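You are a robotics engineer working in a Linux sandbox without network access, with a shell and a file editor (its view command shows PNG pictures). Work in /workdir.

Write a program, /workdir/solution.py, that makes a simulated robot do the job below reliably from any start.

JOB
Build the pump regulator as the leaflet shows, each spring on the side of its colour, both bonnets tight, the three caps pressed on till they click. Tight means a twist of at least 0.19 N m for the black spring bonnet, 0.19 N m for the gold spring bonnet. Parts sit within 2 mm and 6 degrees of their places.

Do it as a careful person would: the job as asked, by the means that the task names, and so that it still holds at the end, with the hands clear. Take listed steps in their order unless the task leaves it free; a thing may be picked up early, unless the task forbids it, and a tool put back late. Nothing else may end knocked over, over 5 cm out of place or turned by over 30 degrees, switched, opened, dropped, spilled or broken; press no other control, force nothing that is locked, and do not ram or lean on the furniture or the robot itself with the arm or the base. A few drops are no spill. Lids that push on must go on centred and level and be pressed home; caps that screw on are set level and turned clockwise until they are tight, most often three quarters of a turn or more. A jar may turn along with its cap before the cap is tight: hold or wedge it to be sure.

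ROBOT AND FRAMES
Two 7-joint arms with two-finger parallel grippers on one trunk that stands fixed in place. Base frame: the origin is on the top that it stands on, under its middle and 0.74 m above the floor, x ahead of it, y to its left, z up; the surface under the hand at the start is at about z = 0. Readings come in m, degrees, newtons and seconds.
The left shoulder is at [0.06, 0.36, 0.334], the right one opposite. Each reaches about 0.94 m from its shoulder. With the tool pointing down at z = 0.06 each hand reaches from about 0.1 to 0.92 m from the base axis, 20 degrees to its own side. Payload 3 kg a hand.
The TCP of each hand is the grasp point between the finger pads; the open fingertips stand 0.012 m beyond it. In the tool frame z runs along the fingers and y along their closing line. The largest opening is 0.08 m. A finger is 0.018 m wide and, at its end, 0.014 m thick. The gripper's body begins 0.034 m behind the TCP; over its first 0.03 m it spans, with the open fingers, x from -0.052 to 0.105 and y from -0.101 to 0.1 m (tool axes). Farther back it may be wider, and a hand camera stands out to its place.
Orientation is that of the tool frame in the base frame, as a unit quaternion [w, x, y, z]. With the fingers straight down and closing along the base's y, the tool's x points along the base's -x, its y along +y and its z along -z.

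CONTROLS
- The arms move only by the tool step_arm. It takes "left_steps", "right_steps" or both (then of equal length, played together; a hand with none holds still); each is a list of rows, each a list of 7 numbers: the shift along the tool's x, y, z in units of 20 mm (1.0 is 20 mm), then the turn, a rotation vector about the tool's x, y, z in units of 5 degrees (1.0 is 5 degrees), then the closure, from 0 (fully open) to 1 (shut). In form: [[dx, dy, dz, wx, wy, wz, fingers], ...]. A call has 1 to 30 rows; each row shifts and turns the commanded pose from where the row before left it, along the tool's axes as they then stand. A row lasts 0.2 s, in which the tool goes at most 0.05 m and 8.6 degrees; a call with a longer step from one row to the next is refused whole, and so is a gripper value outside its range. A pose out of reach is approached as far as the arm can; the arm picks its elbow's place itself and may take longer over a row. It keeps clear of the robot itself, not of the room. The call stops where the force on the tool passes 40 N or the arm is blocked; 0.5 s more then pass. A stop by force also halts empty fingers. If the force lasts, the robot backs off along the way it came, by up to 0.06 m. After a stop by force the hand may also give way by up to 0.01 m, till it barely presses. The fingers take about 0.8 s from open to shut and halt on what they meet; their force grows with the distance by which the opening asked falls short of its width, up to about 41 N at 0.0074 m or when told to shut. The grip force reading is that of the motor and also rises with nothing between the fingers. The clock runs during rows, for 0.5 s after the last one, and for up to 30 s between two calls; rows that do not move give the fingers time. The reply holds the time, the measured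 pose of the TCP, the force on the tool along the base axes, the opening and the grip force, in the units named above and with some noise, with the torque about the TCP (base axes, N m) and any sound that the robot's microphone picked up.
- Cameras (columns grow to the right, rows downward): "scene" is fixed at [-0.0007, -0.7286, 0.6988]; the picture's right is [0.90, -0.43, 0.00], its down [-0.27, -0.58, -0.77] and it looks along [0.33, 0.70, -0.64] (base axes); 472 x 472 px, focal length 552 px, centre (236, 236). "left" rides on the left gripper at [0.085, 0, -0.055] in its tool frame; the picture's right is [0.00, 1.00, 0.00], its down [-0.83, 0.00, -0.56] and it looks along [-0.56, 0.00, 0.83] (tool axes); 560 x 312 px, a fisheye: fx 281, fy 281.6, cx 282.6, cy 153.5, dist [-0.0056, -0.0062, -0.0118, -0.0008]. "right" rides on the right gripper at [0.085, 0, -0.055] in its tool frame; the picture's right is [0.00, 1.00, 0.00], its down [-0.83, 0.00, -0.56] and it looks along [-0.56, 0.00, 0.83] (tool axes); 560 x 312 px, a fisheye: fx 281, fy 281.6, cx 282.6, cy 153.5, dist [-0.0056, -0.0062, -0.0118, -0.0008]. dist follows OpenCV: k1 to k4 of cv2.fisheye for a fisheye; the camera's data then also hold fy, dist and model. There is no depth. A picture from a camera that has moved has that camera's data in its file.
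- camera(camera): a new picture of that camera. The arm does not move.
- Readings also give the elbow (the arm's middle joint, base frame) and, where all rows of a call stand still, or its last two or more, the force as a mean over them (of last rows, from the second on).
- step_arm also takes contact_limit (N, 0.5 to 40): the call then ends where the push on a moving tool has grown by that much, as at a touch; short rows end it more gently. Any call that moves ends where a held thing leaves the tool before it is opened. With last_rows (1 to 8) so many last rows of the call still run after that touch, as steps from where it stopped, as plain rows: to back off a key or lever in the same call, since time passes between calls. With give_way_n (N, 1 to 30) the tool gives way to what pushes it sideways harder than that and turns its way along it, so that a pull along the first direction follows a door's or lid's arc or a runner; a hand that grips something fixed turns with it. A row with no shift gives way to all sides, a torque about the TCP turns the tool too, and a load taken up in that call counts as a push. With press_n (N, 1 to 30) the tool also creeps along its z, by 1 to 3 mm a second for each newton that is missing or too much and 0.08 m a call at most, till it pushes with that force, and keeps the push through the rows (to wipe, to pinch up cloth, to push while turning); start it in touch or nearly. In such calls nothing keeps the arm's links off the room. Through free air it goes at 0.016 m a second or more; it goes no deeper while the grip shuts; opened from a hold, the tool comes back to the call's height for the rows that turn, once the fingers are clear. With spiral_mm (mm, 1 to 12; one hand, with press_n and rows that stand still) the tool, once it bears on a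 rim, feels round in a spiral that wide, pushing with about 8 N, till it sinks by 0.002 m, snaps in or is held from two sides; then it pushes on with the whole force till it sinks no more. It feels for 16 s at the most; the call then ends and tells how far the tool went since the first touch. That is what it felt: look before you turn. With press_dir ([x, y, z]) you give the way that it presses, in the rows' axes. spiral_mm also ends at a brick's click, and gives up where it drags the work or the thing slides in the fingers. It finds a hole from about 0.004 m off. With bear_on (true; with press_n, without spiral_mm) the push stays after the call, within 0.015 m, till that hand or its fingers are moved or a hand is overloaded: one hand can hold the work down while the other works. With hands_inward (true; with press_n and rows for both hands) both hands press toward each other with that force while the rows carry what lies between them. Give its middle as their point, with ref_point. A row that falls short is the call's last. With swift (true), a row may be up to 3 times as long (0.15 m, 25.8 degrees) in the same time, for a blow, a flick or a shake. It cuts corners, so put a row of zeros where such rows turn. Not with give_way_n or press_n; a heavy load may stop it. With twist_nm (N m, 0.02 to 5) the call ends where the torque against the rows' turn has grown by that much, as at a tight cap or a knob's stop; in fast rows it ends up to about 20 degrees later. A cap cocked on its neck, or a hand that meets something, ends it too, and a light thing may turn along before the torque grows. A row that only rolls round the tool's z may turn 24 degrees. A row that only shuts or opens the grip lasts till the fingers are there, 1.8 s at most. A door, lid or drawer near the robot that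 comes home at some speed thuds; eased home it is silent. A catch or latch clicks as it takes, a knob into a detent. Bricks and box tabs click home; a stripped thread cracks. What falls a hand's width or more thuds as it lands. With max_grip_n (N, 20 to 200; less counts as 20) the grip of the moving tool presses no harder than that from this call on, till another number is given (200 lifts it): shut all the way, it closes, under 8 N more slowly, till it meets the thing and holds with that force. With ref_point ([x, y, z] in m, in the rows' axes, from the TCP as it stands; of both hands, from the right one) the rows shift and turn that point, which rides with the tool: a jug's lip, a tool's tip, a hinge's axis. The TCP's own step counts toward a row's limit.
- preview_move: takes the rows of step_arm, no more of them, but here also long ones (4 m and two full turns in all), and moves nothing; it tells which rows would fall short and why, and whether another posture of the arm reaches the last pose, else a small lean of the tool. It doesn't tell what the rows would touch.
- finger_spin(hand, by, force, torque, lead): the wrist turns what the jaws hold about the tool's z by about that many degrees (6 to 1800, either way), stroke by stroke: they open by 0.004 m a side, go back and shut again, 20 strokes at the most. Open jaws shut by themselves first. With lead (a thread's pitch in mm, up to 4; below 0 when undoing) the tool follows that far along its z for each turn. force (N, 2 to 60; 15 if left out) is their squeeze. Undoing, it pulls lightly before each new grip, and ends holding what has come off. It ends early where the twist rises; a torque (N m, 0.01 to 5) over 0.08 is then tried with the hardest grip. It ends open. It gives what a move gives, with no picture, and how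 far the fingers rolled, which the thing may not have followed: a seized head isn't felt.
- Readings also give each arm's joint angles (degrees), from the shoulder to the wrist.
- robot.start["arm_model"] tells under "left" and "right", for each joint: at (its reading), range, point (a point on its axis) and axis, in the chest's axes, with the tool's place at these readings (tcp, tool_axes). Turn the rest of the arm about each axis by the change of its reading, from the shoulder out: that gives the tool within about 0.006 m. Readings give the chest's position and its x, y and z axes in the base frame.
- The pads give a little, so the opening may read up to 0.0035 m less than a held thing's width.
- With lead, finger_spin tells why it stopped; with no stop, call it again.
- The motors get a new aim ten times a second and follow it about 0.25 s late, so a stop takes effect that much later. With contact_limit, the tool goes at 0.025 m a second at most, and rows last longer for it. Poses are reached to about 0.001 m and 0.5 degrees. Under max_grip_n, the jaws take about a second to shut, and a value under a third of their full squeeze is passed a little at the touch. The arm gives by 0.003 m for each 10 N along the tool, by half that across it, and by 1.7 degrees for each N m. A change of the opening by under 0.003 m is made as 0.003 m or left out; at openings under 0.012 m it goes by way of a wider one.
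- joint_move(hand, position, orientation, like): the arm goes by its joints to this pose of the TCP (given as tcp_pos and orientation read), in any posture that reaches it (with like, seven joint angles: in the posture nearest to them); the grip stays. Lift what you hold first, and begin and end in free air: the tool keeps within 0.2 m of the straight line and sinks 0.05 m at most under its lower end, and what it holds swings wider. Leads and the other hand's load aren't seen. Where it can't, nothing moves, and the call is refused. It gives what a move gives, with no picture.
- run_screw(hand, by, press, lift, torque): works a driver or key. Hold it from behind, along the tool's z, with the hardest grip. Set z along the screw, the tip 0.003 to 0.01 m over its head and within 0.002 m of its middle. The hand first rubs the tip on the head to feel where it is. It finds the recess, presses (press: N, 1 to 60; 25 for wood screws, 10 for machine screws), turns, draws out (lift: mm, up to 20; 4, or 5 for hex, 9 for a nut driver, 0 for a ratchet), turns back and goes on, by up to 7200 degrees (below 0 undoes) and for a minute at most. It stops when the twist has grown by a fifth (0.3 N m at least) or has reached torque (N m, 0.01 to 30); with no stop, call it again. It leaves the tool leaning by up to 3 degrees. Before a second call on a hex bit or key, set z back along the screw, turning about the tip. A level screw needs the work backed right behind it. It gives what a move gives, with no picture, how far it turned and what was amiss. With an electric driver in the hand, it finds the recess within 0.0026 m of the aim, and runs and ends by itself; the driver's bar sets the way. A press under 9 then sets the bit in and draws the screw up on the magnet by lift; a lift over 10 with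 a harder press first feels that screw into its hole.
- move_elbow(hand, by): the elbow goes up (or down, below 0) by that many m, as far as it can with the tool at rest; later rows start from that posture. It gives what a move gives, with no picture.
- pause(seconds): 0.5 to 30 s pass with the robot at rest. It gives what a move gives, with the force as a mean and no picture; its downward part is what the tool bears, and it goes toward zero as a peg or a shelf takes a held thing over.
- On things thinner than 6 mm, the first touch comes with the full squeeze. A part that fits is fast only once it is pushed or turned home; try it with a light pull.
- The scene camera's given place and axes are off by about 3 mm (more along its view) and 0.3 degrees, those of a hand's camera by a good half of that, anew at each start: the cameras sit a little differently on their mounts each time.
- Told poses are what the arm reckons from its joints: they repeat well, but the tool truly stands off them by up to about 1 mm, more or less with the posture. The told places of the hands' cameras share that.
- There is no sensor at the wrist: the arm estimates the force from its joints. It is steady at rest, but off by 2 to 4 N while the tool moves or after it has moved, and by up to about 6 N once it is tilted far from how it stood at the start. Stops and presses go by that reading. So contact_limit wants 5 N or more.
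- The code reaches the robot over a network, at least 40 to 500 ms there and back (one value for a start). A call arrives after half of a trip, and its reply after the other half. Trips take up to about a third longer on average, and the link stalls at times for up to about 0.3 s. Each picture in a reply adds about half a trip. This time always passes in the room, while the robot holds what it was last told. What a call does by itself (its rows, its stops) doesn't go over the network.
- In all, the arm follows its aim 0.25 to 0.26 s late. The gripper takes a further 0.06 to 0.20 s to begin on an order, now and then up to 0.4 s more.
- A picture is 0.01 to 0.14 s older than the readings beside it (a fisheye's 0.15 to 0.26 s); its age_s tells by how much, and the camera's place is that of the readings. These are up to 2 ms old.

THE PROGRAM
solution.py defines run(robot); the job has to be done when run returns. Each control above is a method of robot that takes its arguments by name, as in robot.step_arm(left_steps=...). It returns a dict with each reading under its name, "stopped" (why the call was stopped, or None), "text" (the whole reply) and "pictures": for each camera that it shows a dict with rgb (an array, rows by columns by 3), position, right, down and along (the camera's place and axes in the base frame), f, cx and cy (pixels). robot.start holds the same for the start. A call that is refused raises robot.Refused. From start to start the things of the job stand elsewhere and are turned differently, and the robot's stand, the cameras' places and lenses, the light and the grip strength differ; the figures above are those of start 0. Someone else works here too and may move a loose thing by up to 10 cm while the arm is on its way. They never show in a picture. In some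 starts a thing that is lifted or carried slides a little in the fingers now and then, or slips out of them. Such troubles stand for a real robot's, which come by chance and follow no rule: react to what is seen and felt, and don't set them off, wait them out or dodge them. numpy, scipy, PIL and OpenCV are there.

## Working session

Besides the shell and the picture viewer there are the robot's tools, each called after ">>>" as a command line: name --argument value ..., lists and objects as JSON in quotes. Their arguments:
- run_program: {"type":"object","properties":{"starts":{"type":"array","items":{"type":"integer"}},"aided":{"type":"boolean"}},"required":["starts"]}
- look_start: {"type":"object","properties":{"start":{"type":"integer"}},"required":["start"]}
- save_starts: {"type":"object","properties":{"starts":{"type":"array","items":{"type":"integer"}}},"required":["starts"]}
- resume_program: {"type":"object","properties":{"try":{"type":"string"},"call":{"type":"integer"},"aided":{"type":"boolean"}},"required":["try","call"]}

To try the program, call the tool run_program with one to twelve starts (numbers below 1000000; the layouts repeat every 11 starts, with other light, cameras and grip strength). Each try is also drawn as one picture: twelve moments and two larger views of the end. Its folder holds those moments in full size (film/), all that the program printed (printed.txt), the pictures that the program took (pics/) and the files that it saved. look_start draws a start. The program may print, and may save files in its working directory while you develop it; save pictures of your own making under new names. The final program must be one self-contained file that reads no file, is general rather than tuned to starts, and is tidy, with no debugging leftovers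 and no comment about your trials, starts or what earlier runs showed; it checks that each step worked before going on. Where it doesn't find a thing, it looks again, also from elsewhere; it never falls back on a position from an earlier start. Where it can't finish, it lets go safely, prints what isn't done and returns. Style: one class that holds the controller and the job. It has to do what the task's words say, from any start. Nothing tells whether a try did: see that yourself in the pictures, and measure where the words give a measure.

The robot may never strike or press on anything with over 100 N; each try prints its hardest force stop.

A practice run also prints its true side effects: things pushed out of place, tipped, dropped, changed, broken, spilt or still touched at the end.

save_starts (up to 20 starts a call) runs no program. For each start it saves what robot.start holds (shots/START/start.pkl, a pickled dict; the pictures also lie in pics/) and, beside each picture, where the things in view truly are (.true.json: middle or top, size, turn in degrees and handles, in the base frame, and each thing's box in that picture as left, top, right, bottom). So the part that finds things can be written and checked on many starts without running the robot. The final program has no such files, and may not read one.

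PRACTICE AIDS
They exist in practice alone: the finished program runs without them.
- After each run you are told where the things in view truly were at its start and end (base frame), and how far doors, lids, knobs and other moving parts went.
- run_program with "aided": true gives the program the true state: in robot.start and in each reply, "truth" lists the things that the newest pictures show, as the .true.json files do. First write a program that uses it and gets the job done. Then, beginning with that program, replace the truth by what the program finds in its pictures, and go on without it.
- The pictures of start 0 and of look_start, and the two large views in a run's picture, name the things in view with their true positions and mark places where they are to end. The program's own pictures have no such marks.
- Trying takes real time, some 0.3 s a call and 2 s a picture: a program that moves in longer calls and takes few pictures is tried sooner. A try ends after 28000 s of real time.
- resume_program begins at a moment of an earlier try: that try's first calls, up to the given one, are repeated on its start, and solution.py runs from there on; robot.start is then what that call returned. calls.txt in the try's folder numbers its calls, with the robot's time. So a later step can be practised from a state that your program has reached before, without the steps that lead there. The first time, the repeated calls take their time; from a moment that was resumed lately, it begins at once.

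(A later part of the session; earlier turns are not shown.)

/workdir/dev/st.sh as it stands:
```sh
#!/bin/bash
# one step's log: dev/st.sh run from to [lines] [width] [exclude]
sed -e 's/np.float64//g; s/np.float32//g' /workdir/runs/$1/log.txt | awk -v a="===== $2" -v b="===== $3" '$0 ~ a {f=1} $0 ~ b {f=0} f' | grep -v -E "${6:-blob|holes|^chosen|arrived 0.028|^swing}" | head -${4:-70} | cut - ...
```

>>> run_program --starts '[59,61,62,63,64,65,66,67,68,69,70,71]' --aided true

```text
start 59: the program ran to its end; ended at 1309 s after 606 calls; force stops 0; side effects: none; picture: runs/034_start59/film.png
truly, at the start (base frame, m): pressure spool middle [0.203, -0.002, 0.033], turned -90.0 degrees; spring seat middle [0.303, 0.368, 0.008], turned 18.0 degrees; red regulator spring middle [0.146, 0.07, 0.018], turned 13.0 degrees; spring guide middle [0.268, 0.166, 0.011], turned 136.0 degrees; flow spool middle [0.237, 0.241, 0.027], turned -42.0 degrees; spring seat middle [0.428, -0.083, 0.008], turned -8.0 degrees; green regulator spring middle [0.192, 0.132, 0.018], turned 108.0 degrees; spring guide middle [0.363, 0.429, 0.011], turned 151.0 degrees; damping jet middle [0.227, -0.154, 0.009], turned 170.0 degrees; black spring bonnet middle [0.34, -0.022, 0.017], turned -7.0 degrees; red tamper cap middle [0.307, 0.252, 0.009], turned -89.0 degrees; gold spring bonnet middle [0.158, 0.222, 0.019], turned 137.0 degrees; green tamper cap middle [0.212, 0.082, 0.009], turned -112.0 degrees; jet cap middle [0.139, -0.071, 0.012], turned 41.0 degrees; regulator leaflet middle [0.567, 0.161, 0.133], turned -90.0 degrees; right spool carrier middle [0.23, 0.37, 0.009], turned -90.0 degrees
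truly, at the end (base frame, m): flow spool middle [0.32, 0.082, 0.062], turned -42.0 degrees; spring seat middle [0.32, 0.082, 0.086], turned -9.0 degrees; green regulator spring middle [0.32, 0.082, 0.105], turned -32.0 degrees; black spring bonnet middle [0.32, 0.178, 0.109], turned -59.0 degrees; red tamper cap middle [0.32, 0.178, 0.148], turned 14.0 degrees; gold spring bonnet middle [0.32, 0.082, 0.109], turned 61.0 degrees; green tamper cap middle [0.32, 0.082, 0.148], turned -101.0 degrees; jet cap middle [0.32, 0.13, 0.071], turned -141.0 degrees; valve coil middle [0.364, -0.835, 0.022], turned -90.0 degrees; valve coil middle [0.364, -0.76, 0.022], turned -90.0 degrees; valve coil middle [0.364, -0.91, 0.022], turned -90.0 degrees

start 61: the program ran to its end; ended at 1333 s after 666 calls; force stops 0; side effects: none; picture: runs/034_start61/film.png
truly, at the start (base frame, m): pressure spool middle [0.245, -0.032, 0.033], turned -94.0 degrees; spring seat middle [0.245, 0.04, 0.008], turned 128.0 degrees; red regulator spring middle [0.473, -0.225, 0.018], turned -39.0 degrees; spring guide middle [0.296, -0.159, 0.011], turned -157.0 degrees; flow spool middle [0.222, 0.106, 0.027], turned -44.0 degrees; spring seat middle [0.186, -0.046, 0.008], turned -168.0 degrees; green regulator spring middle [0.426, 0.322, 0.018], turned 107.0 degrees; spring guide middle [0.291, 0.502, 0.011], turned -124.0 degrees; damping jet middle [0.241, 0.15, 0.009], turned 180.0 degrees; black spring bonnet middle [0.338, -0.091, 0.017], turned 161.0 degrees; red tamper cap middle [0.407, 0.48, 0.009], turned -161.0 degrees; gold spring bonnet middle [0.4, 0.098, 0.019], turned 67.0 degrees; jet cap middle [0.206, -0.247, 0.012], turned 58.0 degrees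; regulator leaflet middle [0.571, 0.184, 0.133], turned -91.0 degrees
truly, at the end (base frame, m): black spring bonnet middle [0.32, 0.178, 0.109], turned -168.0 degrees; red tamper cap middle [0.32, 0.178, 0.148], turned 79.0 degrees; gold spring bonnet middle [0.32, 0.082, 0.109], turned -45.0 degrees; green tamper cap middle [0.32, 0.082, 0.148], turned 85.0 degrees; jet cap middle [0.32, 0.13, 0.071], turned -122.0 degrees; valve coil middle [0.364, -0.835, 0.022], turned -90.0 degrees; valve coil middle [0.364, -0.76, 0.022], turned -90.0 degrees; valve coil middle [0.364, -0.91, 0.022], turned -90.0 degrees

start 62: the program ran to its end; ended at 1602 s after 793 calls; force stops 0; side effects: none; picture: runs/034_start62/film.png
truly, at the start (base frame, m): pressure spool middle [0.209, -0.016, 0.033], turned -86.0 degrees; spring seat middle [0.419, 0.396, 0.008], turned -8.0 degrees; red regulator spring middle [0.428, 0.023, 0.018], turned 9.0 degrees; spring guide middle [0.312, -0.173, 0.011], turned 123.0 degrees; flow spool middle [0.383, 0.268, 0.027], turned 20.0 degrees; spring seat middle [0.242, 0.085, 0.008], turned -138.0 degrees; green regulator spring middle [0.261, 0.174, 0.018], turned 70.0 degrees; spring guide middle [0.183, 0.05, 0.011], turned -18.0 degrees; damping jet middle [0.315, 0.008, 0.009], turned 29.0 degrees; black spring bonnet middle [0.133, -0.067, 0.017], turned 66.0 degrees; red tamper cap middle [0.401, 0.345, 0.009], turned 13.0 degrees; green tamper cap middle [0.411, 0.154, 0.009], turned 113.0 degrees; jet cap middle [0.146, 0.433, 0.012], turned 106.0 degrees; regulator leaflet middle [0.574, 0.056, 0.133], turned -88.0 degrees; right spool carrier middle [0.23, 0.37, 0.009], turned -90.0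 degrees
truly, at the end (base frame, m): spring guide middle [0.32, 0.081, 0.122], turned 123.0 degrees; spring seat middle [0.32, 0.082, 0.086], turned 82.0 degrees; green regulator spring middle [0.32, 0.082, 0.105], turned 151.0 degrees; black spring bonnet middle [0.32, 0.178, 0.109], turned -15.0 degrees; red tamper cap middle [0.32, 0.178, 0.148], turned -177.0 degrees; gold spring bonnet middle [0.32, 0.082, 0.109], turned 123.0 degrees; green tamper cap middle [0.32, 0.082, 0.148], turned -47.0 degrees; jet cap middle [0.32, 0.13, 0.071], turned -124.0 degrees; valve coil middle [0.364, -0.835, 0.022], turned -90.0 degrees; valve coil middle [0.364, -0.76, 0.022], turned -90.0 degrees; valve coil middle [0.364, -0.91, 0.022], turned -90.0 degrees

start 63: the program ran to its end; ended at 1162 s after 606 calls; force stops 0; side effects: none; picture: runs/034_start63/film.png
truly, at the start (base frame, m): pressure spool middle [0.225, -0.211, 0.033], turned -83.0 degrees; spring seat middle [0.376, 0.257, 0.008], turned 117.0 degrees; red regulator spring middle [0.345, -0.161, 0.018], turned 70.0 degrees; spring guide middle [0.357, -0.355, 0.011], turned 172.0 degrees; flow spool middle [0.316, 0.276, 0.027], turned -5.0 degrees; spring seat middle [0.399, 0.053, 0.008], turned 66.0 degrees; green regulator spring middle [0.335, 0.159, 0.018], turned 35.0 degrees; spring guide middle [0.168, 0.147, 0.011], turned 124.0 degrees; damping jet middle [0.209, 0.107, 0.009], turned -105.0 degrees; black spring bonnet middle [0.399, 0.134, 0.017], turned -104.0 degrees; red tamper cap middle [0.229, 0.147, 0.009], turned -116.0 degrees; gold spring bonnet middle [0.237, 0.007, 0.019], turned -105.0 degrees; green tamper cap middle [0.376, -0.245, 0.009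], turned -94.0 degrees; jet cap middle [0.171, -0.02, 0.012], turned 14.0 degrees; regulator leaflet middle [0.567, 0.135, 0.133], turned -94.0 degrees; left spool carrier middle [0.231, -0.261, 0.009], turned -83.0 degrees
truly, at the end (base frame, m): black spring bonnet middle [0.32, 0.078, 0.109], turned 138.0 degrees; red tamper cap middle [0.32, 0.078, 0.148], turned -116.0 degrees; gold spring bonnet middle [0.32, -0.018, 0.109], turned -80.0 degrees; green tamper cap middle [0.32, -0.018, 0.148], turned -94.0 degrees; jet cap middle [0.32, 0.03, 0.071], turned -136.0 degrees; valve coil middle [0.364, -0.86, 0.022], turned -90.0 degrees; valve coil middle [0.364, -0.935, 0.022], turned -90.0 degrees

start 64: the program ran to its end; ended at 1170 s after 566 calls; force stops 0; side effects: none; picture: runs/034_start64/film.png
truly, at the start (base frame, m): pressure spool middle [0.173, -0.227, 0.033], turned -76.0 degrees; spring seat middle [0.114, 0.199, 0.008], turned -68.0 degrees; red regulator spring middle [0.159, -0.062, 0.018], turned -148.0 degrees; spring guide middle [0.13, -0.151, 0.011], turned 72.0 degrees; flow spool middle [0.379, 0.071, 0.027], turned 73.0 degrees; spring seat middle [0.277, -0.261, 0.008], turned 24.0 degrees; green regulator spring middle [0.252, 0.025, 0.018], turned 27.0 degrees; spring guide middle [0.309, 0.058, 0.011], turned -119.0 degrees; damping jet middle [0.379, -0.05, 0.009], turned -115.0 degrees; black spring bonnet middle [0.452, -0.343, 0.017], turned 59.0 degrees; red tamper cap middle [0.161, 0.177, 0.009], turned 148.0 degrees; gold spring bonnet middle [0.424, 0.233, 0.019], turned 97.0 degrees; green tamper cap middle [0.113, -0.081, 0.009], turned 158.0 degrees; jet cap middle [0.421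, 0.029, 0.012], turned -164.0 degrees; regulator leaflet middle [0.574, -0.039, 0.133], turned -88.0 degrees
truly, at the end (base frame, m): black spring bonnet middle [0.32, -0.022, 0.109], turned 125.0 degrees; red tamper cap middle [0.32, -0.022, 0.148], turned 17.0 degrees; gold spring bonnet middle [0.32, -0.118, 0.109], turned 121.0 degrees; green tamper cap middle [0.32, -0.118, 0.148], turned -1.0 degrees; jet cap middle [0.32, -0.07, 0.071], turned -153.0 degrees; valve coil middle [0.364, -0.96, 0.022], turned -90.0 degrees

start 65: the program ran to its end; ended at 1310 s after 636 calls; force stops 0; side effects: none; picture: runs/034_start65/film.png
truly, at the start (base frame, m): pressure spool middle [0.249, 0.015, 0.033], turned -104.0 degrees; spring seat middle [0.121, 0.085, 0.008], turned -143.0 degrees; red regulator spring middle [0.335, -0.071, 0.018], turned -73.0 degrees; spring guide middle [0.192, 0.12, 0.011], turned -51.0 degrees; flow spool middle [0.296, 0.329, 0.027], turned 151.0 degrees; spring seat middle [0.345, -0.357, 0.008], turned 9.0 degrees; green regulator spring middle [0.279, 0.476, 0.018], turned -141.0 degrees; spring guide middle [0.38, 0.091, 0.011], turned 5.0 degrees; damping jet middle [0.15, 0.236, 0.009], turned -158.0 degrees; black spring bonnet middle [0.39, -0.034, 0.017], turned -83.0 degrees; red tamper cap middle [0.11, 0.207, 0.009], turned -79.0 degrees; gold spring bonnet middle [0.358, 0.425, 0.019], turned 152.0 degrees; green tamper cap middle [0.375, -0.163, 0.009], turned 2.0 degrees; jet cap middle [0.394, 0.222, 0.012], turned -16.0 degrees; regulator leaflet middle [0.577, 0.132, 0.133], turned -91.0 degrees; right spool carrier middle [0.23, 0.32, 0.009], turned -90.0 degrees
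truly, at the end (base frame, m): black spring bonnet middle [0.32, 0.128, 0.109], turned -55.0 degrees; red tamper cap middle [0.32, 0.128, 0.148], turned -168.0 degrees; gold spring bonnet middle [0.32, 0.032, 0.109], turned 68.0 degrees; green tamper cap middle [0.32, 0.032, 0.148], turned 2.0 degrees; jet cap middle [0.32, 0.08, 0.071], turned -15.0 degrees; valve coil middle [0.364, -0.81, 0.022], turned -90.0 degrees; valve coil middle [0.364, -0.885, 0.022], turned -90.0 degrees; valve coil middle [0.364, -0.96, 0.022], turned -90.0 degrees

start 66: the program ran to its end; ended at 473 s after 309 calls; force stops 0; side effects: none; picture: runs/034_start66/film.png
truly, at the start (base frame, m): pressure spool middle [0.358, -0.251, 0.033], turned -116.0 degrees; spring seat middle [0.068, -0.114, 0.008], turned -164.0 degrees; red regulator spring middle [0.407, -0.116, 0.018], turned -119.0 degrees; spring guide middle [0.38, -0.009, 0.011], turned 116.0 degrees; flow spool middle [0.124, 0.191, 0.027], turned -9.0 degrees; spring seat middle [0.384, -0.433, 0.008], turned -42.0 degrees; green regulator spring middle [0.345, 0.261, 0.018], turned -58.0 degrees; spring guide middle [0.511, 0.268, 0.011], turned -91.0 degrees; damping jet middle [0.087, -0.01, 0.009], turned 144.0 degrees; black spring bonnet middle [0.281, -0.265, 0.018], turned -162.0 degrees; red tamper cap middle [0.283, 0.082, 0.009], turned 28.0 degrees; gold spring bonnet middle [0.208, 0.021, 0.019], turned 168.0 degrees; green tamper cap middle [0.257, -0.073, 0.009], turned -119.0 degrees; jet cap middle [0.304, 0.132, 0.012], turned 30.0 degrees; left spool carrier middle [0.336, -0.296, 0.009], turned -116.0 degrees; regulator leaflet middle [0.578, -0.131, 0.133],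 turned -92.0 degrees
truly, at the end (base frame, m): pressure spool middle [0.358, -0.251, 0.033], turned -116.0 degrees; spring seat middle [0.068, -0.114, 0.008], turned -164.0 degrees; red regulator spring middle [0.407, -0.116, 0.018], turned -119.0 degrees; spring guide middle [0.42, 0.07, 0.011], turned 116.0 degrees; flow spool middle [0.124, 0.191, 0.027], turned -9.0 degrees; spring seat middle [0.384, -0.433, 0.008], turned -42.0 degrees; green regulator spring middle [0.345, 0.261, 0.018], turned -58.0 degrees; spring guide middle [0.511, 0.268, 0.011], turned -91.0 degrees; damping jet middle [0.32, -0.07, 0.048], turned -110.0 degrees; black spring bonnet middle [0.281, -0.265, 0.018], turned -162.0 degrees; red tamper cap middle [0.315, 0.14, 0.009], turned 178.0 degrees; gold spring bonnet middle [0.208, 0.021, 0.019], turned 168.0 degrees; green tamper cap middle [0.257, -0.073, 0.009], turned -119.0 degrees; jet cap middle [0.334, 0.057, 0.011], turned 30.0 degrees; valve coil middle [0.363, -0.96, 0.022], turned -90.0 degrees
Not done (the jet cap could not be got ready): jet cap, pressure spool, flow spool, spring seat, spring seat, red regulator spring, green regulator spring, spring guide, spring guide, black spring bonnet, gold spring bonnet, red tamper cap, green tamper cap

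start 67: the program ran to its end; ended at 1082 s after 613 calls; force stops 2, the hardest at 54 N; side effects: none; picture: runs/034_start67/film.png
truly, at the start (base frame, m): pressure spool middle [0.254, -0.275, 0.033], turned -102.0 degrees; spring seat middle [0.089, 0.244, 0.008], turned 95.0 degrees; red regulator spring middle [0.09, -0.102, 0.018], turned -136.0 degrees; spring guide middle [0.137, -0.095, 0.011], turned -70.0 degrees; flow spool middle [0.385, -0.065, 0.027], turned 112.0 degrees; spring seat middle [0.371, -0.368, 0.008], turned 28.0 degrees; green regulator spring middle [0.311, 0.34, 0.018], turned -76.0 degrees; spring guide middle [0.249, -0.165, 0.011], turned -31.0 degrees; damping jet middle [0.222, -0.125, 0.009], turned -103.0 degrees; black spring bonnet middle [0.485, -0.312, 0.017], turned -33.0 degrees; red tamper cap middle [0.093, 0.165, 0.009], turned 47.0 degrees; gold spring bonnet middle [0.245, -0.017, 0.019], turned 78.0 degrees; green tamper cap middle [0.102, -0.209, 0.009], turned 111.0 degrees; jet cap middle [0.165, 0.067, 0.012], turned -22.0 degrees; regulator leaflet middle [0.534, -0.001, 0.133], turned -92.0 degrees; left spool carrier middle [0.243, -0.324, 0.009], turned -102.0 degrees
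truly, at the end (base frame, m): spring seat middle [0.32, -0.118, 0.086], turned -5.0 degrees; flow spool middle [0.32, -0.118, 0.062], turned 100.0 degrees; green regulator spring middle [0.319, -0.118, 0.105], turned -77.0 degrees; spring guide middle [0.319, -0.118, 0.122], turned 148.0 degrees; black spring bonnet middle [0.32, -0.022, 0.109], turned 73.0 degrees; red tamper cap middle [0.093, 0.165, 0.009], turned 47.0 degrees; gold spring bonnet middle [0.172, -0.105, 0.02], turned 18.0 degrees; green tamper cap middle [0.102, -0.209, 0.009], turned 111.0 degrees; jet cap middle [0.32, -0.07, 0.071], turned 168.0 degrees; left spool carrier middle [0.243, -0.324, 0.009], turned -102.0 degrees; right spool carrier middle [0.23, 0.17, 0.009], turned -90.0 degrees; regulator leaflet middle [0.534, -0.001, 0.133], turned -92.0 degrees; valve coil middle [0.364, -0.96, 0.022], turned -90.0 degrees
Not done (the left arm finds no way out): gold spring bonnet, red tamper cap, green tamper cap
The hand is not clear yet: the left arm finds no way out
The hand is not clear yet: the left arm finds no way out
The hand is not clear yet: the left arm finds no way out

start 68: the program ran to its end; ended at 1669 s after 761 calls; force stops 0; side effects: none; picture: runs/034_start68/film.png
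truly, at the start (base frame, m): pressure spool middle [0.23, -0.06, 0.033], turned -90.0 degrees; spring seat middle [0.088, 0.141, 0.008], turned 130.0 degrees; red regulator spring middle [0.285, -0.186, 0.018], turned -39.0 degrees; spring guide middle [0.425, -0.199, 0.011], turned 77.0 degrees; flow spool middle [0.084, 0.208, 0.027], turned -162.0 degrees; spring seat middle [0.205, 0.194, 0.008], turned -112.0 degrees; spring guide middle [0.382, 0.195, 0.011], turned 126.0 degrees; damping jet middle [0.263, 0.042, 0.009], turned 145.0 degrees; black spring bonnet middle [0.328, -0.052, 0.017], turned -137.0 degrees; red tamper cap middle [0.023, 0.205, 0.009], turned 101.0 degrees; gold spring bonnet middle [0.411, 0.423, 0.019], turned -17.0 degrees; green tamper cap middle [0.256, 0.193, 0.009], turned 107.0 degrees; jet cap middle [0.133, 0.244, 0.012], turned -94.0 degrees; regulator leaflet middle [0.564, 0.136, 0.133], turned -92.0 degrees; right spool carrier middle [0.23, 0.37, 0.009], turned -90.0 degrees
truly, at the end (base frame, m): spring seat middle [0.32, 0.082, 0.086], turned 144.0 degrees; green regulator spring middle [0.319, 0.082, 0.105], turned 106.0 degrees; spring guide middle [0.319, 0.083, 0.122], turned -64.0 degrees; black spring bonnet middle [0.32, 0.178, 0.109], turned -2.0 degrees; red tamper cap middle [0.32, 0.178, 0.148], turned 12.0 degrees; gold spring bonnet middle [0.32, 0.082, 0.109], turned 42.0 degrees; green tamper cap middle [0.32, 0.082, 0.148], turned -152.0 degrees; jet cap middle [0.32, 0.13, 0.071], turned 146.0 degrees; valve coil middle [0.364, -0.835, 0.022], turned -90.0 degrees; valve coil middle [0.364, -0.76, 0.022], turned -90.0 degrees; valve coil middle [0.364, -0.91, 0.022], turned -90.0 degrees

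start 69: the program ran to its end; ended at 1320 s after 585 calls; force stops 0; side effects: none; picture: runs/034_start69/film.png
truly, at the start (base frame, m): pressure spool middle [0.259, -0.068, 0.033], turned -85.0 degrees; spring seat middle [0.228, 0.122, 0.008], turned -83.0 degrees; red regulator spring middle [0.41, -0.045, 0.018], turned 111.0 degrees; spring guide middle [0.323, -0.289, 0.011], turned 54.0 degrees; flow spool middle [0.296, 0.258, 0.027], turned 115.0 degrees; spring seat middle [0.202, -0.202, 0.008], turned -116.0 degrees; green regulator spring middle [0.176, 0.069, 0.018], turned -104.0 degrees; spring guide middle [0.478, 0.278, 0.011], turned 43.0 degrees; damping jet middle [0.155, 0.019, 0.009], turned -60.0 degrees; black spring bonnet middle [0.401, -0.235, 0.017], turned -135.0 degrees; red tamper cap middle [0.368, 0.312, 0.009], turned 65.0 degrees; gold spring bonnet middle [0.094, 0.179, 0.019], turned -101.0 degrees; green tamper cap middle [0.195, -0.09, 0.009], turned 111.0 degrees; jet cap middle [0.118, 0.008, 0.012], turned 10.0 degrees; regulator leaflet middle [0.56, 0.029, 0.133], turned -91.0 degrees; left spool carrier middle [0.263, -0.118, 0.009], turned -85.0 degrees
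truly, at the end (base frame, m): black spring bonnet middle [0.32, 0.178, 0.109], turned -94.0 degrees; red tamper cap middle [0.32, 0.178, 0.148], turned 45.0 degrees; gold spring bonnet middle [0.32, 0.082, 0.109], turned -171.0 degrees; green tamper cap middle [0.32, 0.082, 0.148], turned -100.0 degrees; jet cap middle [0.32, 0.13, 0.071], turned 142.0 degrees; valve coil middle [0.364, -0.835, 0.022], turned -90.0 degrees; valve coil middle [0.364, -0.76, 0.022], turned -90.0 degrees; valve coil middle [0.364, -0.91, 0.022], turned -90.0 degrees

start 70: the program ran to its end; ended at 1170 s after 576 calls; force stops 0; side effects: none; picture: runs/034_start70/film.png
truly, at the start (base frame, m): pressure spool middle [0.203, -0.002, 0.033], turned -90.0 degrees; spring seat middle [0.303, 0.368, 0.008], turned 18.0 degrees; red regulator spring middle [0.146, 0.07, 0.018], turned 13.0 degrees; spring guide middle [0.268, 0.166, 0.011], turned 136.0 degrees; flow spool middle [0.237, 0.241, 0.027], turned -42.0 degrees; spring seat middle [0.428, -0.083, 0.008], turned -8.0 degrees; green regulator spring middle [0.192, 0.132, 0.018], turned 108.0 degrees; spring guide middle [0.363, 0.429, 0.011], turned 151.0 degrees; damping jet middle [0.227, -0.154, 0.009], turned 170.0 degrees; black spring bonnet middle [0.34, -0.022, 0.017], turned -7.0 degrees; red tamper cap middle [0.307, 0.252, 0.009], turned -89.0 degrees; gold spring bonnet middle [0.158, 0.222, 0.019], turned 137.0 degrees; green tamper cap middle [0.212, 0.082, 0.009], turned -112.0 degrees; jet cap middle [0.139, -0.071, 0.012], turned 41.0 degrees; regulator leaflet middle [0.567, 0.161, 0.133], turned -90.0 degrees; right spool carrier middle [0.23, 0.37, 0.009], turned -90.0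 degrees
truly, at the end (base frame, m): flow spool middle [0.32, 0.082, 0.062], turned -41.0 degrees; spring seat middle [0.32, 0.082, 0.086], turned -8.0 degrees; green regulator spring middle [0.32, 0.082, 0.105], turned -33.0 degrees; black spring bonnet middle [0.32, 0.178, 0.109], turned -145.0 degrees; red tamper cap middle [0.32, 0.178, 0.148], turned 1.0 degrees; gold spring bonnet middle [0.32, 0.082, 0.109], turned -30.0 degrees; green tamper cap middle [0.32, 0.082, 0.148], turned -146.0 degrees; jet cap middle [0.32, 0.13, 0.071], turned -142.0 degrees; valve coil middle [0.364, -0.835, 0.022], turned -90.0 degrees; valve coil middle [0.364, -0.76, 0.022], turned -90.0 degrees; valve coil middle [0.364, -0.91, 0.022], turned -90.0 degrees

start 71: the program ran to its end; ended at 595 s after 376 calls; force stops 0; side effects: none; picture: runs/034_start71/film.png
truly, at the start (base frame, m): pressure spool middle [0.098, -0.094, 0.033], turned -92.0 degrees; spring seat middle [0.212, 0.038, 0.008], turned 122.0 degrees; red regulator spring middle [0.208, 0.094, 0.018], turned -122.0 degrees; spring guide middle [0.246, -0.24, 0.011], turned -9.0 degrees; flow spool middle [0.434, 0.412, 0.027], turned -11.0 degrees; spring seat middle [0.02, -0.116, 0.008], turned -58.0 degrees; green regulator spring middle [0.052, 0.199, 0.018], turned 143.0 degrees; spring guide middle [0.129, 0.032, 0.011], turned 46.0 degrees; damping jet middle [0.068, 0.116, 0.009], turned 5.0 degrees; black spring bonnet middle [0.446, -0.382, 0.017], turned 49.0 degrees; red tamper cap middle [0.377, 0.358, 0.009], turned -30.0 degrees; gold spring bonnet middle [0.363, 0.21, 0.019], turned -112.0 degrees; green tamper cap middle [0.319, -0.093, 0.009], turned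 -54.0 degrees; jet cap middle [0.389, 0.004, 0.012], turned -16.0 degrees; regulator leaflet middle [0.568, 0.018, 0.133], turned -89.0 degrees
truly, at the end (base frame, m): spring seat middle [0.32, 0.079, 0.086], turned 152.0 degrees; red regulator spring middle [0.208, 0.094, 0.018], turned -122.0 degrees; spring guide middle [0.246, -0.24, 0.011], turned -9.0 degrees; flow spool middle [0.32, -0.018, 0.062], turned -101.0 degrees; spring seat middle [0.051, -0.094, 0.008], turned -61.0 degrees; green regulator spring middle [0.052, 0.199, 0.018], turned 143.0 degrees; spring guide middle [0.129, 0.032, 0.011], turned 46.0 degrees; black spring bonnet middle [0.446, -0.382, 0.017], turned 49.0 degrees; red tamper cap middle [0.377, 0.358, 0.009], turned -30.0 degrees; gold spring bonnet middle [0.363, 0.21, 0.019], turned -112.0 degrees; green tamper cap middle [0.319, -0.093, 0.009], turned -54.0 degrees; jet cap middle [0.32, 0.03, 0.071], turned -6.0 degrees; valve coil middle [0.364, -0.86, 0.022], turned -90.0 degrees; valve coil middle [0.364, -0.935, 0.022], turned -90.0 degrees
Not done (the spring seat is out of reach): spring seat, red regulator spring, green regulator spring, spring guide, spring guide, black spring bonnet, gold spring bonnet, red tamper cap, green tamper cap
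```

```bash
cd /workdir; python3 dev/sum.py 034 | grep -v "^   low" | cut -c1-330; grep -h "shows" runs/034_*/log.txt | grep -E "cap|bonnet" | awk '{k=$2" "$3" "$4; sub(/ [0-9.]+$/,"",k); for(i=3;i<=NF;i++) if($i ~ /^[0-9.]+$/){v=$i;break}; if(!(k in m)||v<m[k])m[k]=v} END{for(k in m)print k,m[k]}'
```

```text
## 034_start59 L4 end 1308.7 cal [0.76, 0.77] press ['23', '23', '16'] spin [1413, 1393] pecks {}
    red regulator spring 1 : LOST, has slipped out, LR
## 034_start61 L6 end 1333.3 cal [0.74, 0.76] press ['23', '16', '30'] spin [1395, 1393] pecks {}
    gold spring bonnet -1 : set-0.1, lies a little otherwise, set1.4
## 034_start62 L7 end 1601.7 cal [0.76, 0.77] press ['23', '16'] spin [1395, 1391] pecks {}
    black spring bonnet 1 : TRAVEL miss 0.0692 left hand out of reach, approached as far as the arm can [, the hand did not get there, set1.0
    gold spring bonnet -1 : LOST, has slipped out, LR, LOST, has slipped out, LR, set-0.8, SIDESTEP, TRAVEL miss 0.055 right hand out of reach, approached as far as the arm can [, the hand did not get there, lies a little otherwise, SIDESTEP, TRAVEL miss 0.0722 right hand out of reach, approached as far as the arm can , the hand
## 034_start63 L8 end 1161.5 cal [0.76, 0.77] press ['23', '16', '16'] spin [1396, 1396] pecks {}
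    damping jet 0 : something has been moved, LR
    gold spring bonnet -1 : set-0.5, lies a little otherwise, set-3.3
## 034_start64 L9 end 1169.5 cal [0.76, 0.76] press ['23', '16', '23'] spin [1462, 1395] pecks {}
    damping jet 0 : the grasp missed, LR
    gold spring bonnet -1 : lies a little otherwise, set-4.3
## 034_start65 L10 end 1310.3 cal [0.76, 0.75] press ['23', '23', '16'] spin [1395, 1442] pecks {}
    red regulator spring 1 : something has been moved, LR
    black spring bonnet 1 : set0.3, lies a little otherwise, set-0.4
## 034_start66 L0 end 473.0 cal [0.76, 0.78] press [] spin [] pecks {}
    damping jet 0 : lies a little otherwise, set-0.2
    jet cap 0 : something has been moved, LR, set0.1, set-0.0, set-0.0, set0.1, set-0.3, set-0.1
    PRINTED: Not done (the jet cap could not be got ready): jet cap, pressure spool, flow spool, spring seat, spring seat, red regulator spring, green regulator spring, spring guide, spring guide, black spring bonnet, gold spring bonnet, red tamper cap, green tamper cap
## 034_start67 L1 end 1081.1 cal [0.77, 0.77] press ['16'] spin [1489] pecks {}
    spring seat -1 : the arm falls short, set-0.0
    red regulator spring 1 : FORCE peck 45
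    black spring bonnet 1 : set-2.0, FORCE spin 54, the bonnet is not tight yet
    gold spring bonnet -1 : set-0.2, SIDESTEP, TRAVEL miss 0.0533 left hand out of reach, approached as far as the arm can [, the hand did not get there, lies a little otherwise, SIDESTEP, SIDESTEP, SIDESTEP, SIDESTEP
    PRINTED: Not done (the left arm finds no way out): gold spring bonnet, red tamper cap, green tamper cap
The hand is not clear yet: the left arm finds no way out
The hand is not clear yet: the left arm finds no way out
The hand is not clear yet: the left arm finds no way out
## 034_start68 L2 end 1669.2 cal [0.75, 0.76] press ['16', '16', '16'] spin [1399, 1401] pecks {}
    spring seat 1 : something has been moved, LR
    red regulator spring 1 : set-0.1, LOST, has slipped out, LR, set0.2, lies a little otherwise, set0.7
## 034_start69 L3 end 1319.5 cal [0.77, 0.76] press ['16', '23', '16'] spin [1395, 1409] pecks {}
    gold spring bonnet -1 : set0.0, lies a little otherwise, set-0.2
## 034_start70 L4 end 1169.9 cal [0.76, 0.77] press ['16', '16', '23'] spin [1395, 1396] pecks {}
## 034_start71 L5 end 595.1 cal [0.76, 0.77] press ['16'] spin [] pecks {}
    pressure spool 1 : LOST, has slipped out, LR, set-0.2, lies a little otherwise, set-1.1
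    spring seat -1 : LOST, has slipped out, LR
    PRINTED: Not done (the spring seat is out of reach): spring seat, red regulator spring, green regulator spring, spring guide, spring guide, black spring bonnet, gold spring bonnet, red tamper cap, green tamper cap
jet cap 0.86
green tamper cap 0.87
gold spring bonnet 0.65
red tamper cap 0.89
black spring bonnet 0.54
```

```bash
cd /workdir && dev/st.sh 034_start66 "jet cap" "zzz" 62 170 "blob|holes|^chosen|arrived|^swing|\[pic|^travel|truth (spring|red|green|gold|black|flow|press)"
```

```text
===== jet cap 0 248.7
  try 3.9 right [0.3043 0.1331 0.0245] [20  0  0] 0.04 ((0.016), (0.5), 43, 22)
   elbow [45.5, 25.6, 17.0, 126.6, -14.6, 29.8, 53.8] 268.8
   confirm jet cap fit 0.99 seen 1.0 edges 0.91 [ 0.1 -0.4  0. ]
         truth jet cap upright [0.3044 0.1328 0.0115] err [ 0.4  0.8 -0.5] tilt 0 age 0
   flip 0.91 0.8
      review jet cap 0.13 fit -0.99 seen 1.0 [-6.   0.5  0. ]
UPSET something has been moved
look round [0.3044 0.1328 0.0115]
  try 3.4 right [0.2744 0.1328 0.14  ] [0 0 0] 0.08 ((0.016), (0.0), 40, 35)
  try 3.4 right [0.3194 0.1068 0.14  ] [120   0   0] 0.08 ((0.016), (0.0), 39, 34)
  try 3.4 right [0.3194 0.1587 0.14  ] [240   0   0] 0.08 ((0.016), (0.0), 28, 38)
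         truth jet cap lying [0.3342 0.0568 0.0117] err [ 0.2 -0.2  0.7] tilt 105 age 0
  try 5.1 right [0.2833 0.0828 0.017 ] [320   0   0] 0.029 ((0.016), (0.0), 12, 16)
   confirm red tamper cap fit 0.99 seen 0.99 edges 0.89 [ 0.1 -0.3  0. ]
   hollow -1.78
   confirm red tamper cap fit 0.99 seen 0.99 edges 0.85 [ 0.2 -0.2  0. ]
   hollow -3.28
   shut [0.2842 0.0826 0.0172] F [0.5 0.2 2.7] T [-0.17, 0.09, -0.21] w 0.0199 40.9 None t 322.1
  try 4.7 right [0.3153 0.1402 0.0172] [30.  0.  0.] 0.0359 ((0.016), (0.0), 46, 23)
   set down 0.1 [0.316  0.1409 0.0173] F [ 0.3 -1.7  2.4] T [0.32, -0.05, 0.01] w 0.0199 40.8 stopped in row 9 (right hand): the force on the tool changed by as much as w
  try 9.7 right [ 0.3801 -0.0093  0.025 ] [0 0 0] 0.037000000000000005 ((0.016), (0.3), 28, 14)
   confirm spring guide fit 0.98 seen 0.98 edges 0.76 [-0.3  0.2  0. ]
   flip 0.76 0.73
   hidden [(1.0), (0.0)]
   confirm spring guide fit 0.94 seen 0.7 edges 0.76 [ 0. -0.  0.]
   flip 0.76 0.73
   shut [ 0.3796 -0.0084  0.0249] F [ 0.4 -0.2  2.2] T [0.05, 0.01, 0.0] w 0.0196 40.6 None t 349.3
  try 4.8 right [0.4198 0.07   0.0249] [0. 0. 0.] 0.0356 ((0.016), (0.0), 45, 23)
   set down -0.0 [0.4199 0.0699 0.0249] F [-0.7 -1.1  1. ] T [0.19, 0.08, 0.02] w 0.0196 41.0 stopped in row 9 (right hand): the force on the tool changed by as much as w
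  try 3.4 right [0.3157 0.1407 0.017 ] [10  0  0] 0.037000000000000005 ((0.016), (0.0), 46, 23)
   confirm red tamper cap fit 0.99 seen 1.0 edges 0.92 [-0.   0.2  0. ]
   hollow -1.89
   confirm red tamper cap fit 0.99 seen 0.99 edges 0.88 [0.1 0.1 0. ]
   hollow -3.33
   shut [0.316  0.1411 0.0172] F [ 0.1 -1.4  0.9] T [0.17, 0.07, -0.09] w 0.0199 41.2 None t 375.5
  try 4.2 right [0.3152 0.1401 0.0172] [30.  0.  0.] 0.0359 ((0.016), (0.0), 45, 23)
   set down -0.0 [0.315  0.1401 0.0172] F [-1.3 -0.3  1.6] T [-0.13, 0.0, 0.0] w 0.0199 40.8 stopped in row 9 (right hand): the force on the tool changed by as much as wa
  try 3.4 right [0.3148 0.14   0.017 ] [10  0  0] 0.037000000000000005 ((0.016), (0.0), 46, 23)
   confirm red tamper cap fit 0.99 seen 0.99 edges 0.92 [-0.4  0.3  0. ]
   hollow -1.9
   confirm red tamper cap fit 0.99 seen 0.99 edges 0.86 [0.2 0.  0. ]
   hollow -3.37
   shut [0.3148 0.1407 0.0166] F [ 0.4 -0.1  1. ] T [-0.03, 0.16, 0.03] w 0.0199 40.5 None t 401.3
  try 4.2 right [0.3151 0.1401 0.0166] [30.  0.  0.] 0.0359 ((0.016), (0.0), 45, 22)
   set down 0.1 [0.3153 0.1408 0.0167] F [-0.5 -0.9  1.9] T [0.12, 0.07, 0.08] w 0.0199 41.3 stopped in row 10 (right hand): the force on the tool changed by as much as w
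  try 3.4 right [0.3151 0.1406 0.017 ] [10  0  0] 0.037000000000000005 ((0.016), (0.0), 46, 23)
   confirm red tamper cap fit 0.99 seen 0.99 edges 0.92 [-0.5  0.5  0. ]
   hollow -1.89
   confirm red tamper cap fit 0.99 seen 0.99 edges 0.88 [ 0.2 -0.   0. ]
   hollow -3.35
   shut [0.3144 0.1406 0.0171] F [ 0.3 -0.7  2.1] T [0.03, -0.05, 0.0] w 0.0199 41.1 None t 427.5
  try 4.2 right [0.3145 0.1397 0.0171] [30. -0.  0.] 0.0359 ((0.016), (0.0), 46, 23)
   set down -0.3 [0.3147 0.1402 0.0168] F [ 0.2 -1.   2. ] T [-0.15, 0.14, -0.03] w 0.0199 41.2 stopped in row 9 (right hand): the force on the tool changed by as much as
  try 3.4 right [0.3152 0.1404 0.017 ] [10  0  0] 0.037000000000000005 ((0.016), (0.0), 46, 23)
   confirm red tamper cap fit 0.99 seen 0.99 edges 0.91 [0.3 0.6 0. ]
   hollow -1.88
   confirm red tamper cap fit 0.99 seen 0.99 edges 0.88 [0.1 0.1 0. ]
   hollow -3.34
   shut [0.3157 0.1412 0.0165] F [-0.9 -1.1  1.7] T [0.05, -0.14, 0.01] w 0.0199 40.9 None t 451.8
  try 4.2 right [0.3151 0.1401 0.0165] [30.  0.  0.] 0.0359 ((0.016), (0.0), 46, 23)
   set down -0.1 [0.3154 0.1402 0.0164] F [-0.5 -1.1  2.1] T [-0.05, 0.17, -0.07] w 0.0199 41.0 stopped in row 9 (right hand): the force on the tool changed by as much as
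```

```bash
cd /workdir && dev/st.sh 034_start67 "gold spring" "zzz" 50 200 "blob|holes|^chosen|arrived 0.028|\[pic|truth (spring|red|green|black|flow|press)"; echo; grep -B3 -A3 "limit at" runs/034_start67/log.txt | cut -c1-200
```

```text
===== gold spring bonnet -1 960.6
travel left [0.44 0.44 0.36] [-0.  0.  0.] top 0.36 miss 0.0019 None [-13.5, -29.4, 1.6, 143.6, 0.7, 65.5, -12.6]
swing left [-11.6, -29.6, -0.2, 144.0, -0.3, 65.4, -11.8] None 966.8
  try 21.2 left [ 0.246  -0.0103  0.0423] [-12.  10.   0.] 0.08 ((0.016), (2.2), 14, 3)
travel left [ 0.246  -0.0103  0.1023] [-12.  10.   0.] top 0.36 miss 0.0041 None [2.8, 10.5, 55.1, 153.2, -50.4, 20.3, 92.9]
   elbow [42.3, 5.6, 17.8, 155.0, -35.3, 15.5, 82.2] 974.0
   confirm gold spring bonnet fit 0.97 seen 0.95 edges 0.71 [ 0.5 -0.1  0. ]
         truth gold spring bonnet lying [ 0.2454 -0.0158  0.0194] err [0.4 1.2 0.4] tilt 89 age 0
   confirm gold spring bonnet fit 0.97 seen 0.96 edges 0.7 [ 0.3 -0.   0. ]
         truth gold spring bonnet lying [ 0.2457 -0.0158  0.0194] err [0.7 1.2 0.4] tilt 89 age 0
   arrived 0.0 [ 0.6 -0.  -0.3]
   shut [ 0.2473 -0.0104  0.0421] F [-1.9  0.5  2.8] T [0.1, -0.21, 0.36] w 0.072 29.9 None t 982.5
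  try 5.1 left [ 0.1793 -0.0993  0.0417] [0. 0. 0.] 0.08 ((0.016), (0.0), 28, 16)
travel left [ 0.1793 -0.0993  0.0767] [-0.  0.  0.] top 0.113 miss 0.0007 None [53.9, 18.1, 19.1, 141.5, -16.4, 21.9, 87.6]
   arrived 0.01 [-0.2  0.2 -0.7]
   arrived -0.006 [-0.3  0.2  5.8]
   set down -0.2 [ 0.179  -0.0991  0.0415] F [ 0.8 -0.3 -3.8] T [0.14, 0.1, 0.2] w 0.072 29.7 stopped in row 9 (left hand): the force on the tool changed by as much as was asked; the commanded pose no
  try 4.3 left [ 0.1748 -0.1199  0.0197] [-89. -33.   0.] 0.063 ((0.016), (0.0), 56, 63)
   preview 9 left hand would fall short: row 7, 8 (row 7: the arm would meet the other arm; short by 0.006 m and 5.0 degrees; another posture o
  try 4.4 left [ 0.1748 -0.1199  0.0197] [-89. -39.   0.] 0.063 ((0.011), (0.0), 53, 72)
   preview 9 left hand would fall short: row 7, 8 (row 7: the arm would meet the other arm; short by 0.015 m and 12.0 degrees; another posture 
  try 4.5 left [ 0.1748 -0.1199  0.0197] [91. 33.  0.] 0.063 ((0.016), (0.0), 18, 63)
   preview 20 left hand would fall short: row 18, 19 (row 18: the arm would meet the other arm; short by 0.009 m and 6.0 degrees; another postur
  try 4.9 left [ 0.1748 -0.1199  0.0197] [91. 27.  0.] 0.063 ((0.016), (0.0), 18, 55)
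travel left [ 0.1748 -0.1199  0.0797] [91. 27.  0.] top 0.132 miss 0.0008 None [20.8, 54.4, 63.1, 113.6, -50.0, 80.1, -157.3]
   preview 18 left hand would fall short: row 1 (row 1: the arm would meet the other arm; short by 0.024 m and 0.0 degrees; another posture of t
   preview 10 left hand would fall short: row 1, 2, 3, 4, 5, 6, 7, 8 (row 1: the arm would meet the other arm; short by 0.012 m and 0.0 degrees;
   preview 10 left hand would fall short: row 1 (row 1: the arm would meet the other arm; short by 0.012 m and 0.0 degrees; another posture of t
   preview 10 left hand would fall short: row 1, 2, 3, 4, 5, 6, 7, 8 (row 1: the arm would meet the other arm; short by 0.012 m and 0.0 degrees;
   preview 10 left hand would fall short: row 1 (row 1: the arm would meet the other arm; short by 0.012 m and 0.0 degrees; another posture of t
   preview 10 left hand would fall short: row 1, 2, 3, 4, 5, 6, 7, 8, 9 (row 1: the arm would meet the other arm; short by 0.012 m and 0.0 degre
   sidestep [ 0.1748 -0.1209  0.1102] left hand out of reach, approached as far as the arm can
   preview 1 left hand would fall short: row 1 (row 1: the arm would meet the other arm; short by 0.067 m and 0.0 degrees; no clear posture rea
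   preview 1 left hand would fall short: row 1 (row 1: the arm would meet the other arm; short by 0.06 m and 0.0 degrees; no clear posture reac
swing left [-11.7, -29.3, -0.2, 143.6, 0.0, 65.8, -11.8] None 1020.1
travel left [ 0.1748 -0.1199  0.0797] [91. 27.  0.] top 0.36 miss 0.0533 left hand out of reach, approached as far as the arm can [57.8, 23.4, 21.1, 117.6, -13.5, 68.4, -180.8]
travel left [0.44 0.44 0.36] [-0.  0.  0.] top 0.36 miss 0.0027 None [-11.3, -29.0, -0.5, 143.6, 0.0, 65.4, -12.0]
swing left [-11.4, -29.6, -0.4, 143.8, -0.1, 65.7, -11.7] None 1043.1
UPSET the hand did not get there
  try 4.3 left [ 0.1748 -0.1199  0.0197] [-89. -33.   0.] 0.063 ((0.016), (0.0), 56, 63)
   preview 19 left hand would fall short: row 17, 18, 19 (row 17: the arm would meet the other arm; short by 0.023 m and 3.0 degrees; another po
  try 4.4 left [ 0.1748 -0.1199  0.0197] [-89. -39.   0.] 0.063 ((0.011), (0.0), 53, 72)
   preview 19 left hand would fall short: row 17, 18, 19 (row 17: the arm would meet the other arm; short by 0.036 m and 5.0 degrees; another po
  try 5.3 left [ 0.1743 -0.1199  0.023 ] [91. 27. -8.] 0.063 ((0.016), (0.0), 26, 55)
   preview 19 left hand would fall short: row 17 (row 17: the arm would meet the other arm; short by 0.015 m and 5.0 degrees; another posture of
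  try 5.3 left [ 0.1743 -0.1199  0.0232] [-89. -33.   8.] 0.063 ((0.011), (0.0), 57, 63)
   preview 19 left hand would fall short: row 17, 18, 19 (row 17: the arm would meet the other arm; short by 0.036 m and 4.0 degrees; another po
  try 5.4 left [ 0.1743 -0.1199  0.0232] [91. 33. -8.] 0.063 ((0.011), (0.0), 26, 63)
   preview 19 left hand would fall short: row 17, 18, 19 (row 17: the arm would meet the other arm; short by 0.032 m and 10.0 degrees; another p
  try 5.7 left [ 0.1743 -0.1199  0.0232] [-89. -39.   8.] 0.063 ((0.007), (0.0), 53, 71)

   sits red regulator spring 0.89 [0.  0.3 0.2] w 0.019 0.019
         truth red regulator spring upright [ 0.3198 -0.0226  0.139 ] err [ 0.8  0.4 -0. ] tilt 0 age 0
   shows spring seat 0.85 [np.float64(0.78)]
   peck (0, 0) sunk 6.0 of 2.8 [ 0.3205 -0.0218  0.1175] F [ 0.7 -0.9 -1.8] T [0.11, -0.05, 0.19] w 0.019 29.7 stopped in row 7 (left hand): the force on the tool passed its limit at 45 N (the reading
  [pic 55 finish t=561.3]
   shows red regulator spring 0.91 [np.float64(0.97)]
===== green regulator spring -1 561.3
--
   peck (0, 0) sunk 59.0 of 51.0 [ 0.3194 -0.0223  0.1367] F [ 1.   0.8 -1.3] T [0.18, 0.18, -0.06] w 0.0348 29.4 stopped in row 4 (right hand): the force on the tool changed by as much as was asked; 
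   spin 720.0 [ 0.3194 -0.0225  0.1344] F [ 0.2 -0.2  0.6] T [0.16, 0.1, -0.06] w 0.0535 0.0 None t 837.7
   spin 720.0 [ 0.3112 -0.0248  0.1321] F [-0.3  0.4  0.3] T [0.21, 0.09, -0.03] w 0.0535 0.1 None t 901.5
   spin 47.0 [ 0.2985 -0.0222  0.1302] F [0.6 1.1 1.1] T [0.14, -0.02, 0.0] w 0.0504 1.6 the force on the tool passed its limit at 54 N (the readings are from after the stop); the commanded pose is no
UPSET the bonnet is not tight yet
travel right [ 0.44 -0.44  0.36] [-0.  0.  0.] top 0.36 miss 0.0011 None [-1.0, -29.9, -9.7, 143.6, -5.1, 66.0, -7.6]
swing right [-10.0, -29.4, -1.8, 143.7, -0.9, 65.7, -11.5] None 926.3
```

```bash
cd /workdir && dev/st.sh 034_start67 "gold spring" "zzz" 900 200 "blob|holes|^chosen|arrived 0.028|\[pic|truth|preview|^  try" | tail -16; echo; dev/st.sh 034_start67 "black spring" "gold spring" 900 160 "blob|holes|^chosen|arrived|\[pic|truth|preview|confirm" | tail -22
```

```text
travel left [ 0.1748 -0.1199  0.0797] [91. 27.  0.] top 0.132 miss 0.0008 None [20.8, 54.4, 63.1, 113.6, -50.0, 80.1, -157.3]
   sidestep [ 0.1748 -0.1209  0.1102] left hand out of reach, approached as far as the arm can
swing left [-11.7, -29.3, -0.2, 143.6, 0.0, 65.8, -11.8] None 1020.1
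travel left [ 0.1748 -0.1199  0.0797] [91. 27.  0.] top 0.36 miss 0.0533 left hand out of reach, approached as far as the arm can [57.8, 23.4, 21.1, 117.6, -13.5, 68.4, -180.8]
travel left [0.44 0.44 0.36] [-0.  0.  0.] top 0.36 miss 0.0027 None [-11.3, -29.0, -0.5, 143.6, 0.0, 65.4, -12.0]
swing left [-11.4, -29.6, -0.4, 143.8, -0.1, 65.7, -11.7] None 1043.1
UPSET the hand did not get there
travel left [ 0.1744 -0.1199  0.0825] [91. 20. -8.] top 0.36 miss 0.0018 None [56.5, 26.2, 23.2, 123.7, -25.9, 54.2, -169.6]
   confirm gold spring bonnet fit 0.92 seen 0.82 edges 0.67 [-3.1  2.   0. ]
UPSET the part lies a little otherwise
travel left [ 0.1716 -0.1179  0.0797] [-90. -33.   0.] top 0.117 miss 0.0006 None [15.7, 80.5, 79.3, 106.8, -66.7, 105.8, 31.6]
   sidestep [ 0.1716 -0.1174  0.08  ] left hand out of reach, approached as far as the arm can
   sidestep [ 0.1716 -0.1174  0.08  ] left hand out of reach, approached as far as the arm can
   sidestep [ 0.1716 -0.1174  0.08  ] left hand out of reach, approached as far as the arm can
   sidestep [ 0.1716 -0.1174  0.08  ] left hand out of reach, approached as far as the arm can
END 1081.1

travel right [0.3153 0.1045 0.124 ] [30.  0.  0.] top 0.36 miss 0.0027 None [28.5, 19.2, 31.8, 131.4, -18.5, 33.0, 44.0]
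   elbow [49.7, 16.5, 11.3, 132.0, -5.9, 31.6, 35.2] 756.3
   shut [0.3156 0.1037 0.0637] F [0.7 1.4 0.8] T [-0.01, 0.16, -0.08] w 0.0348 29.9 None t 768.0
  try 3.6 right [ 0.3198 -0.0222  0.1987] [0. 0. 0.] 0.046799999999999994 ((0.016), (0.0), 20, 38)
travel right [ 0.3198 -0.0222  0.2237] [-0.  0.  0.] top 0.224 miss 0.0004 None [43.0, -11.4, 9.6, 149.1, 3.1, 42.1, 50.2]
   sits black spring bonnet 0.48 [ 0.   0.5 -0. ] w 0.0348 0.0348
   shows spring guide 0.59 [(0.79)]
   peck (0, 0) sunk 59.0 of 51.0 [ 0.3194 -0.0223  0.1367] F [ 1.   0.8 -1.3] T [0.18, 0.18, -0.06] w 0.0348 29.4 stopped in row 4 (right hand): the force on th
   spin 720.0 [ 0.3194 -0.0225  0.1344] F [ 0.2 -0.2  0.6] T [0.16, 0.1, -0.06] w 0.0535 0.0 None t 837.7
   spin 720.0 [ 0.3112 -0.0248  0.1321] F [-0.3  0.4  0.3] T [0.21, 0.09, -0.03] w 0.0535 0.1 None t 901.5
   spin 47.0 [ 0.2985 -0.0222  0.1302] F [0.6 1.1 1.1] T [0.14, -0.02, 0.0] w 0.0504 1.6 the force on the tool passed its limit at 54 N (the readings are from a
UPSET the bonnet is not tight yet
travel right [ 0.44 -0.44  0.36] [-0.  0.  0.] top 0.36 miss 0.0011 None [-1.0, -29.9, -9.7, 143.6, -5.1, 66.0, -7.6]
swing right [-10.0, -29.4, -1.8, 143.7, -0.9, 65.7, -11.5] None 926.3
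travel right [ 0.44 -0.44  0.36] [-0.  0.  0.] top 0.36 miss 0.0009 None [-11.4, -29.6, -0.5, 143.9, -0.2, 65.7, -11.5]
swing right [-78.1, -13.8, -1.0, 126.7, -0.4, 67.0, -33.7] None 930.9
swing left [-11.2, -29.6, -0.6, 143.9, -0.3, 65.5, -11.7] None 933.7
  try 3.9 left [ 0.3205 -0.0222  0.134 ] [0 0 0] 0.051000000000000004 ((0.016), (0.0), 25, 29)
travel left [ 0.3205 -0.0222  0.179 ] [-0.  0.  0.] top 0.36 miss 0.0009 None [13.3, 0.2, 42.4, 144.0, 0.3, 35.9, 55.5]
   elbow [13.2, 0.2, 42.4, 144.0, 0.4, 35.9, 55.4] 939.5
   spin 2.0 [ 0.3201 -0.0219  0.1337] F [ 0.1 -0.5  1.1] T [0.03, 0.03, 0.19] w 0.0528 0.1 the twist at the wrist rose to the torque asked for t 955.2
   twist [ 0.3201 -0.0219  0.1337] F [ 0.5 -0.7  1.9] T [0.05, 0.14, 0.17] w 0.0346 30.7 stopped in row 3 (left hand): the torque grew by the amount asked; the 
```

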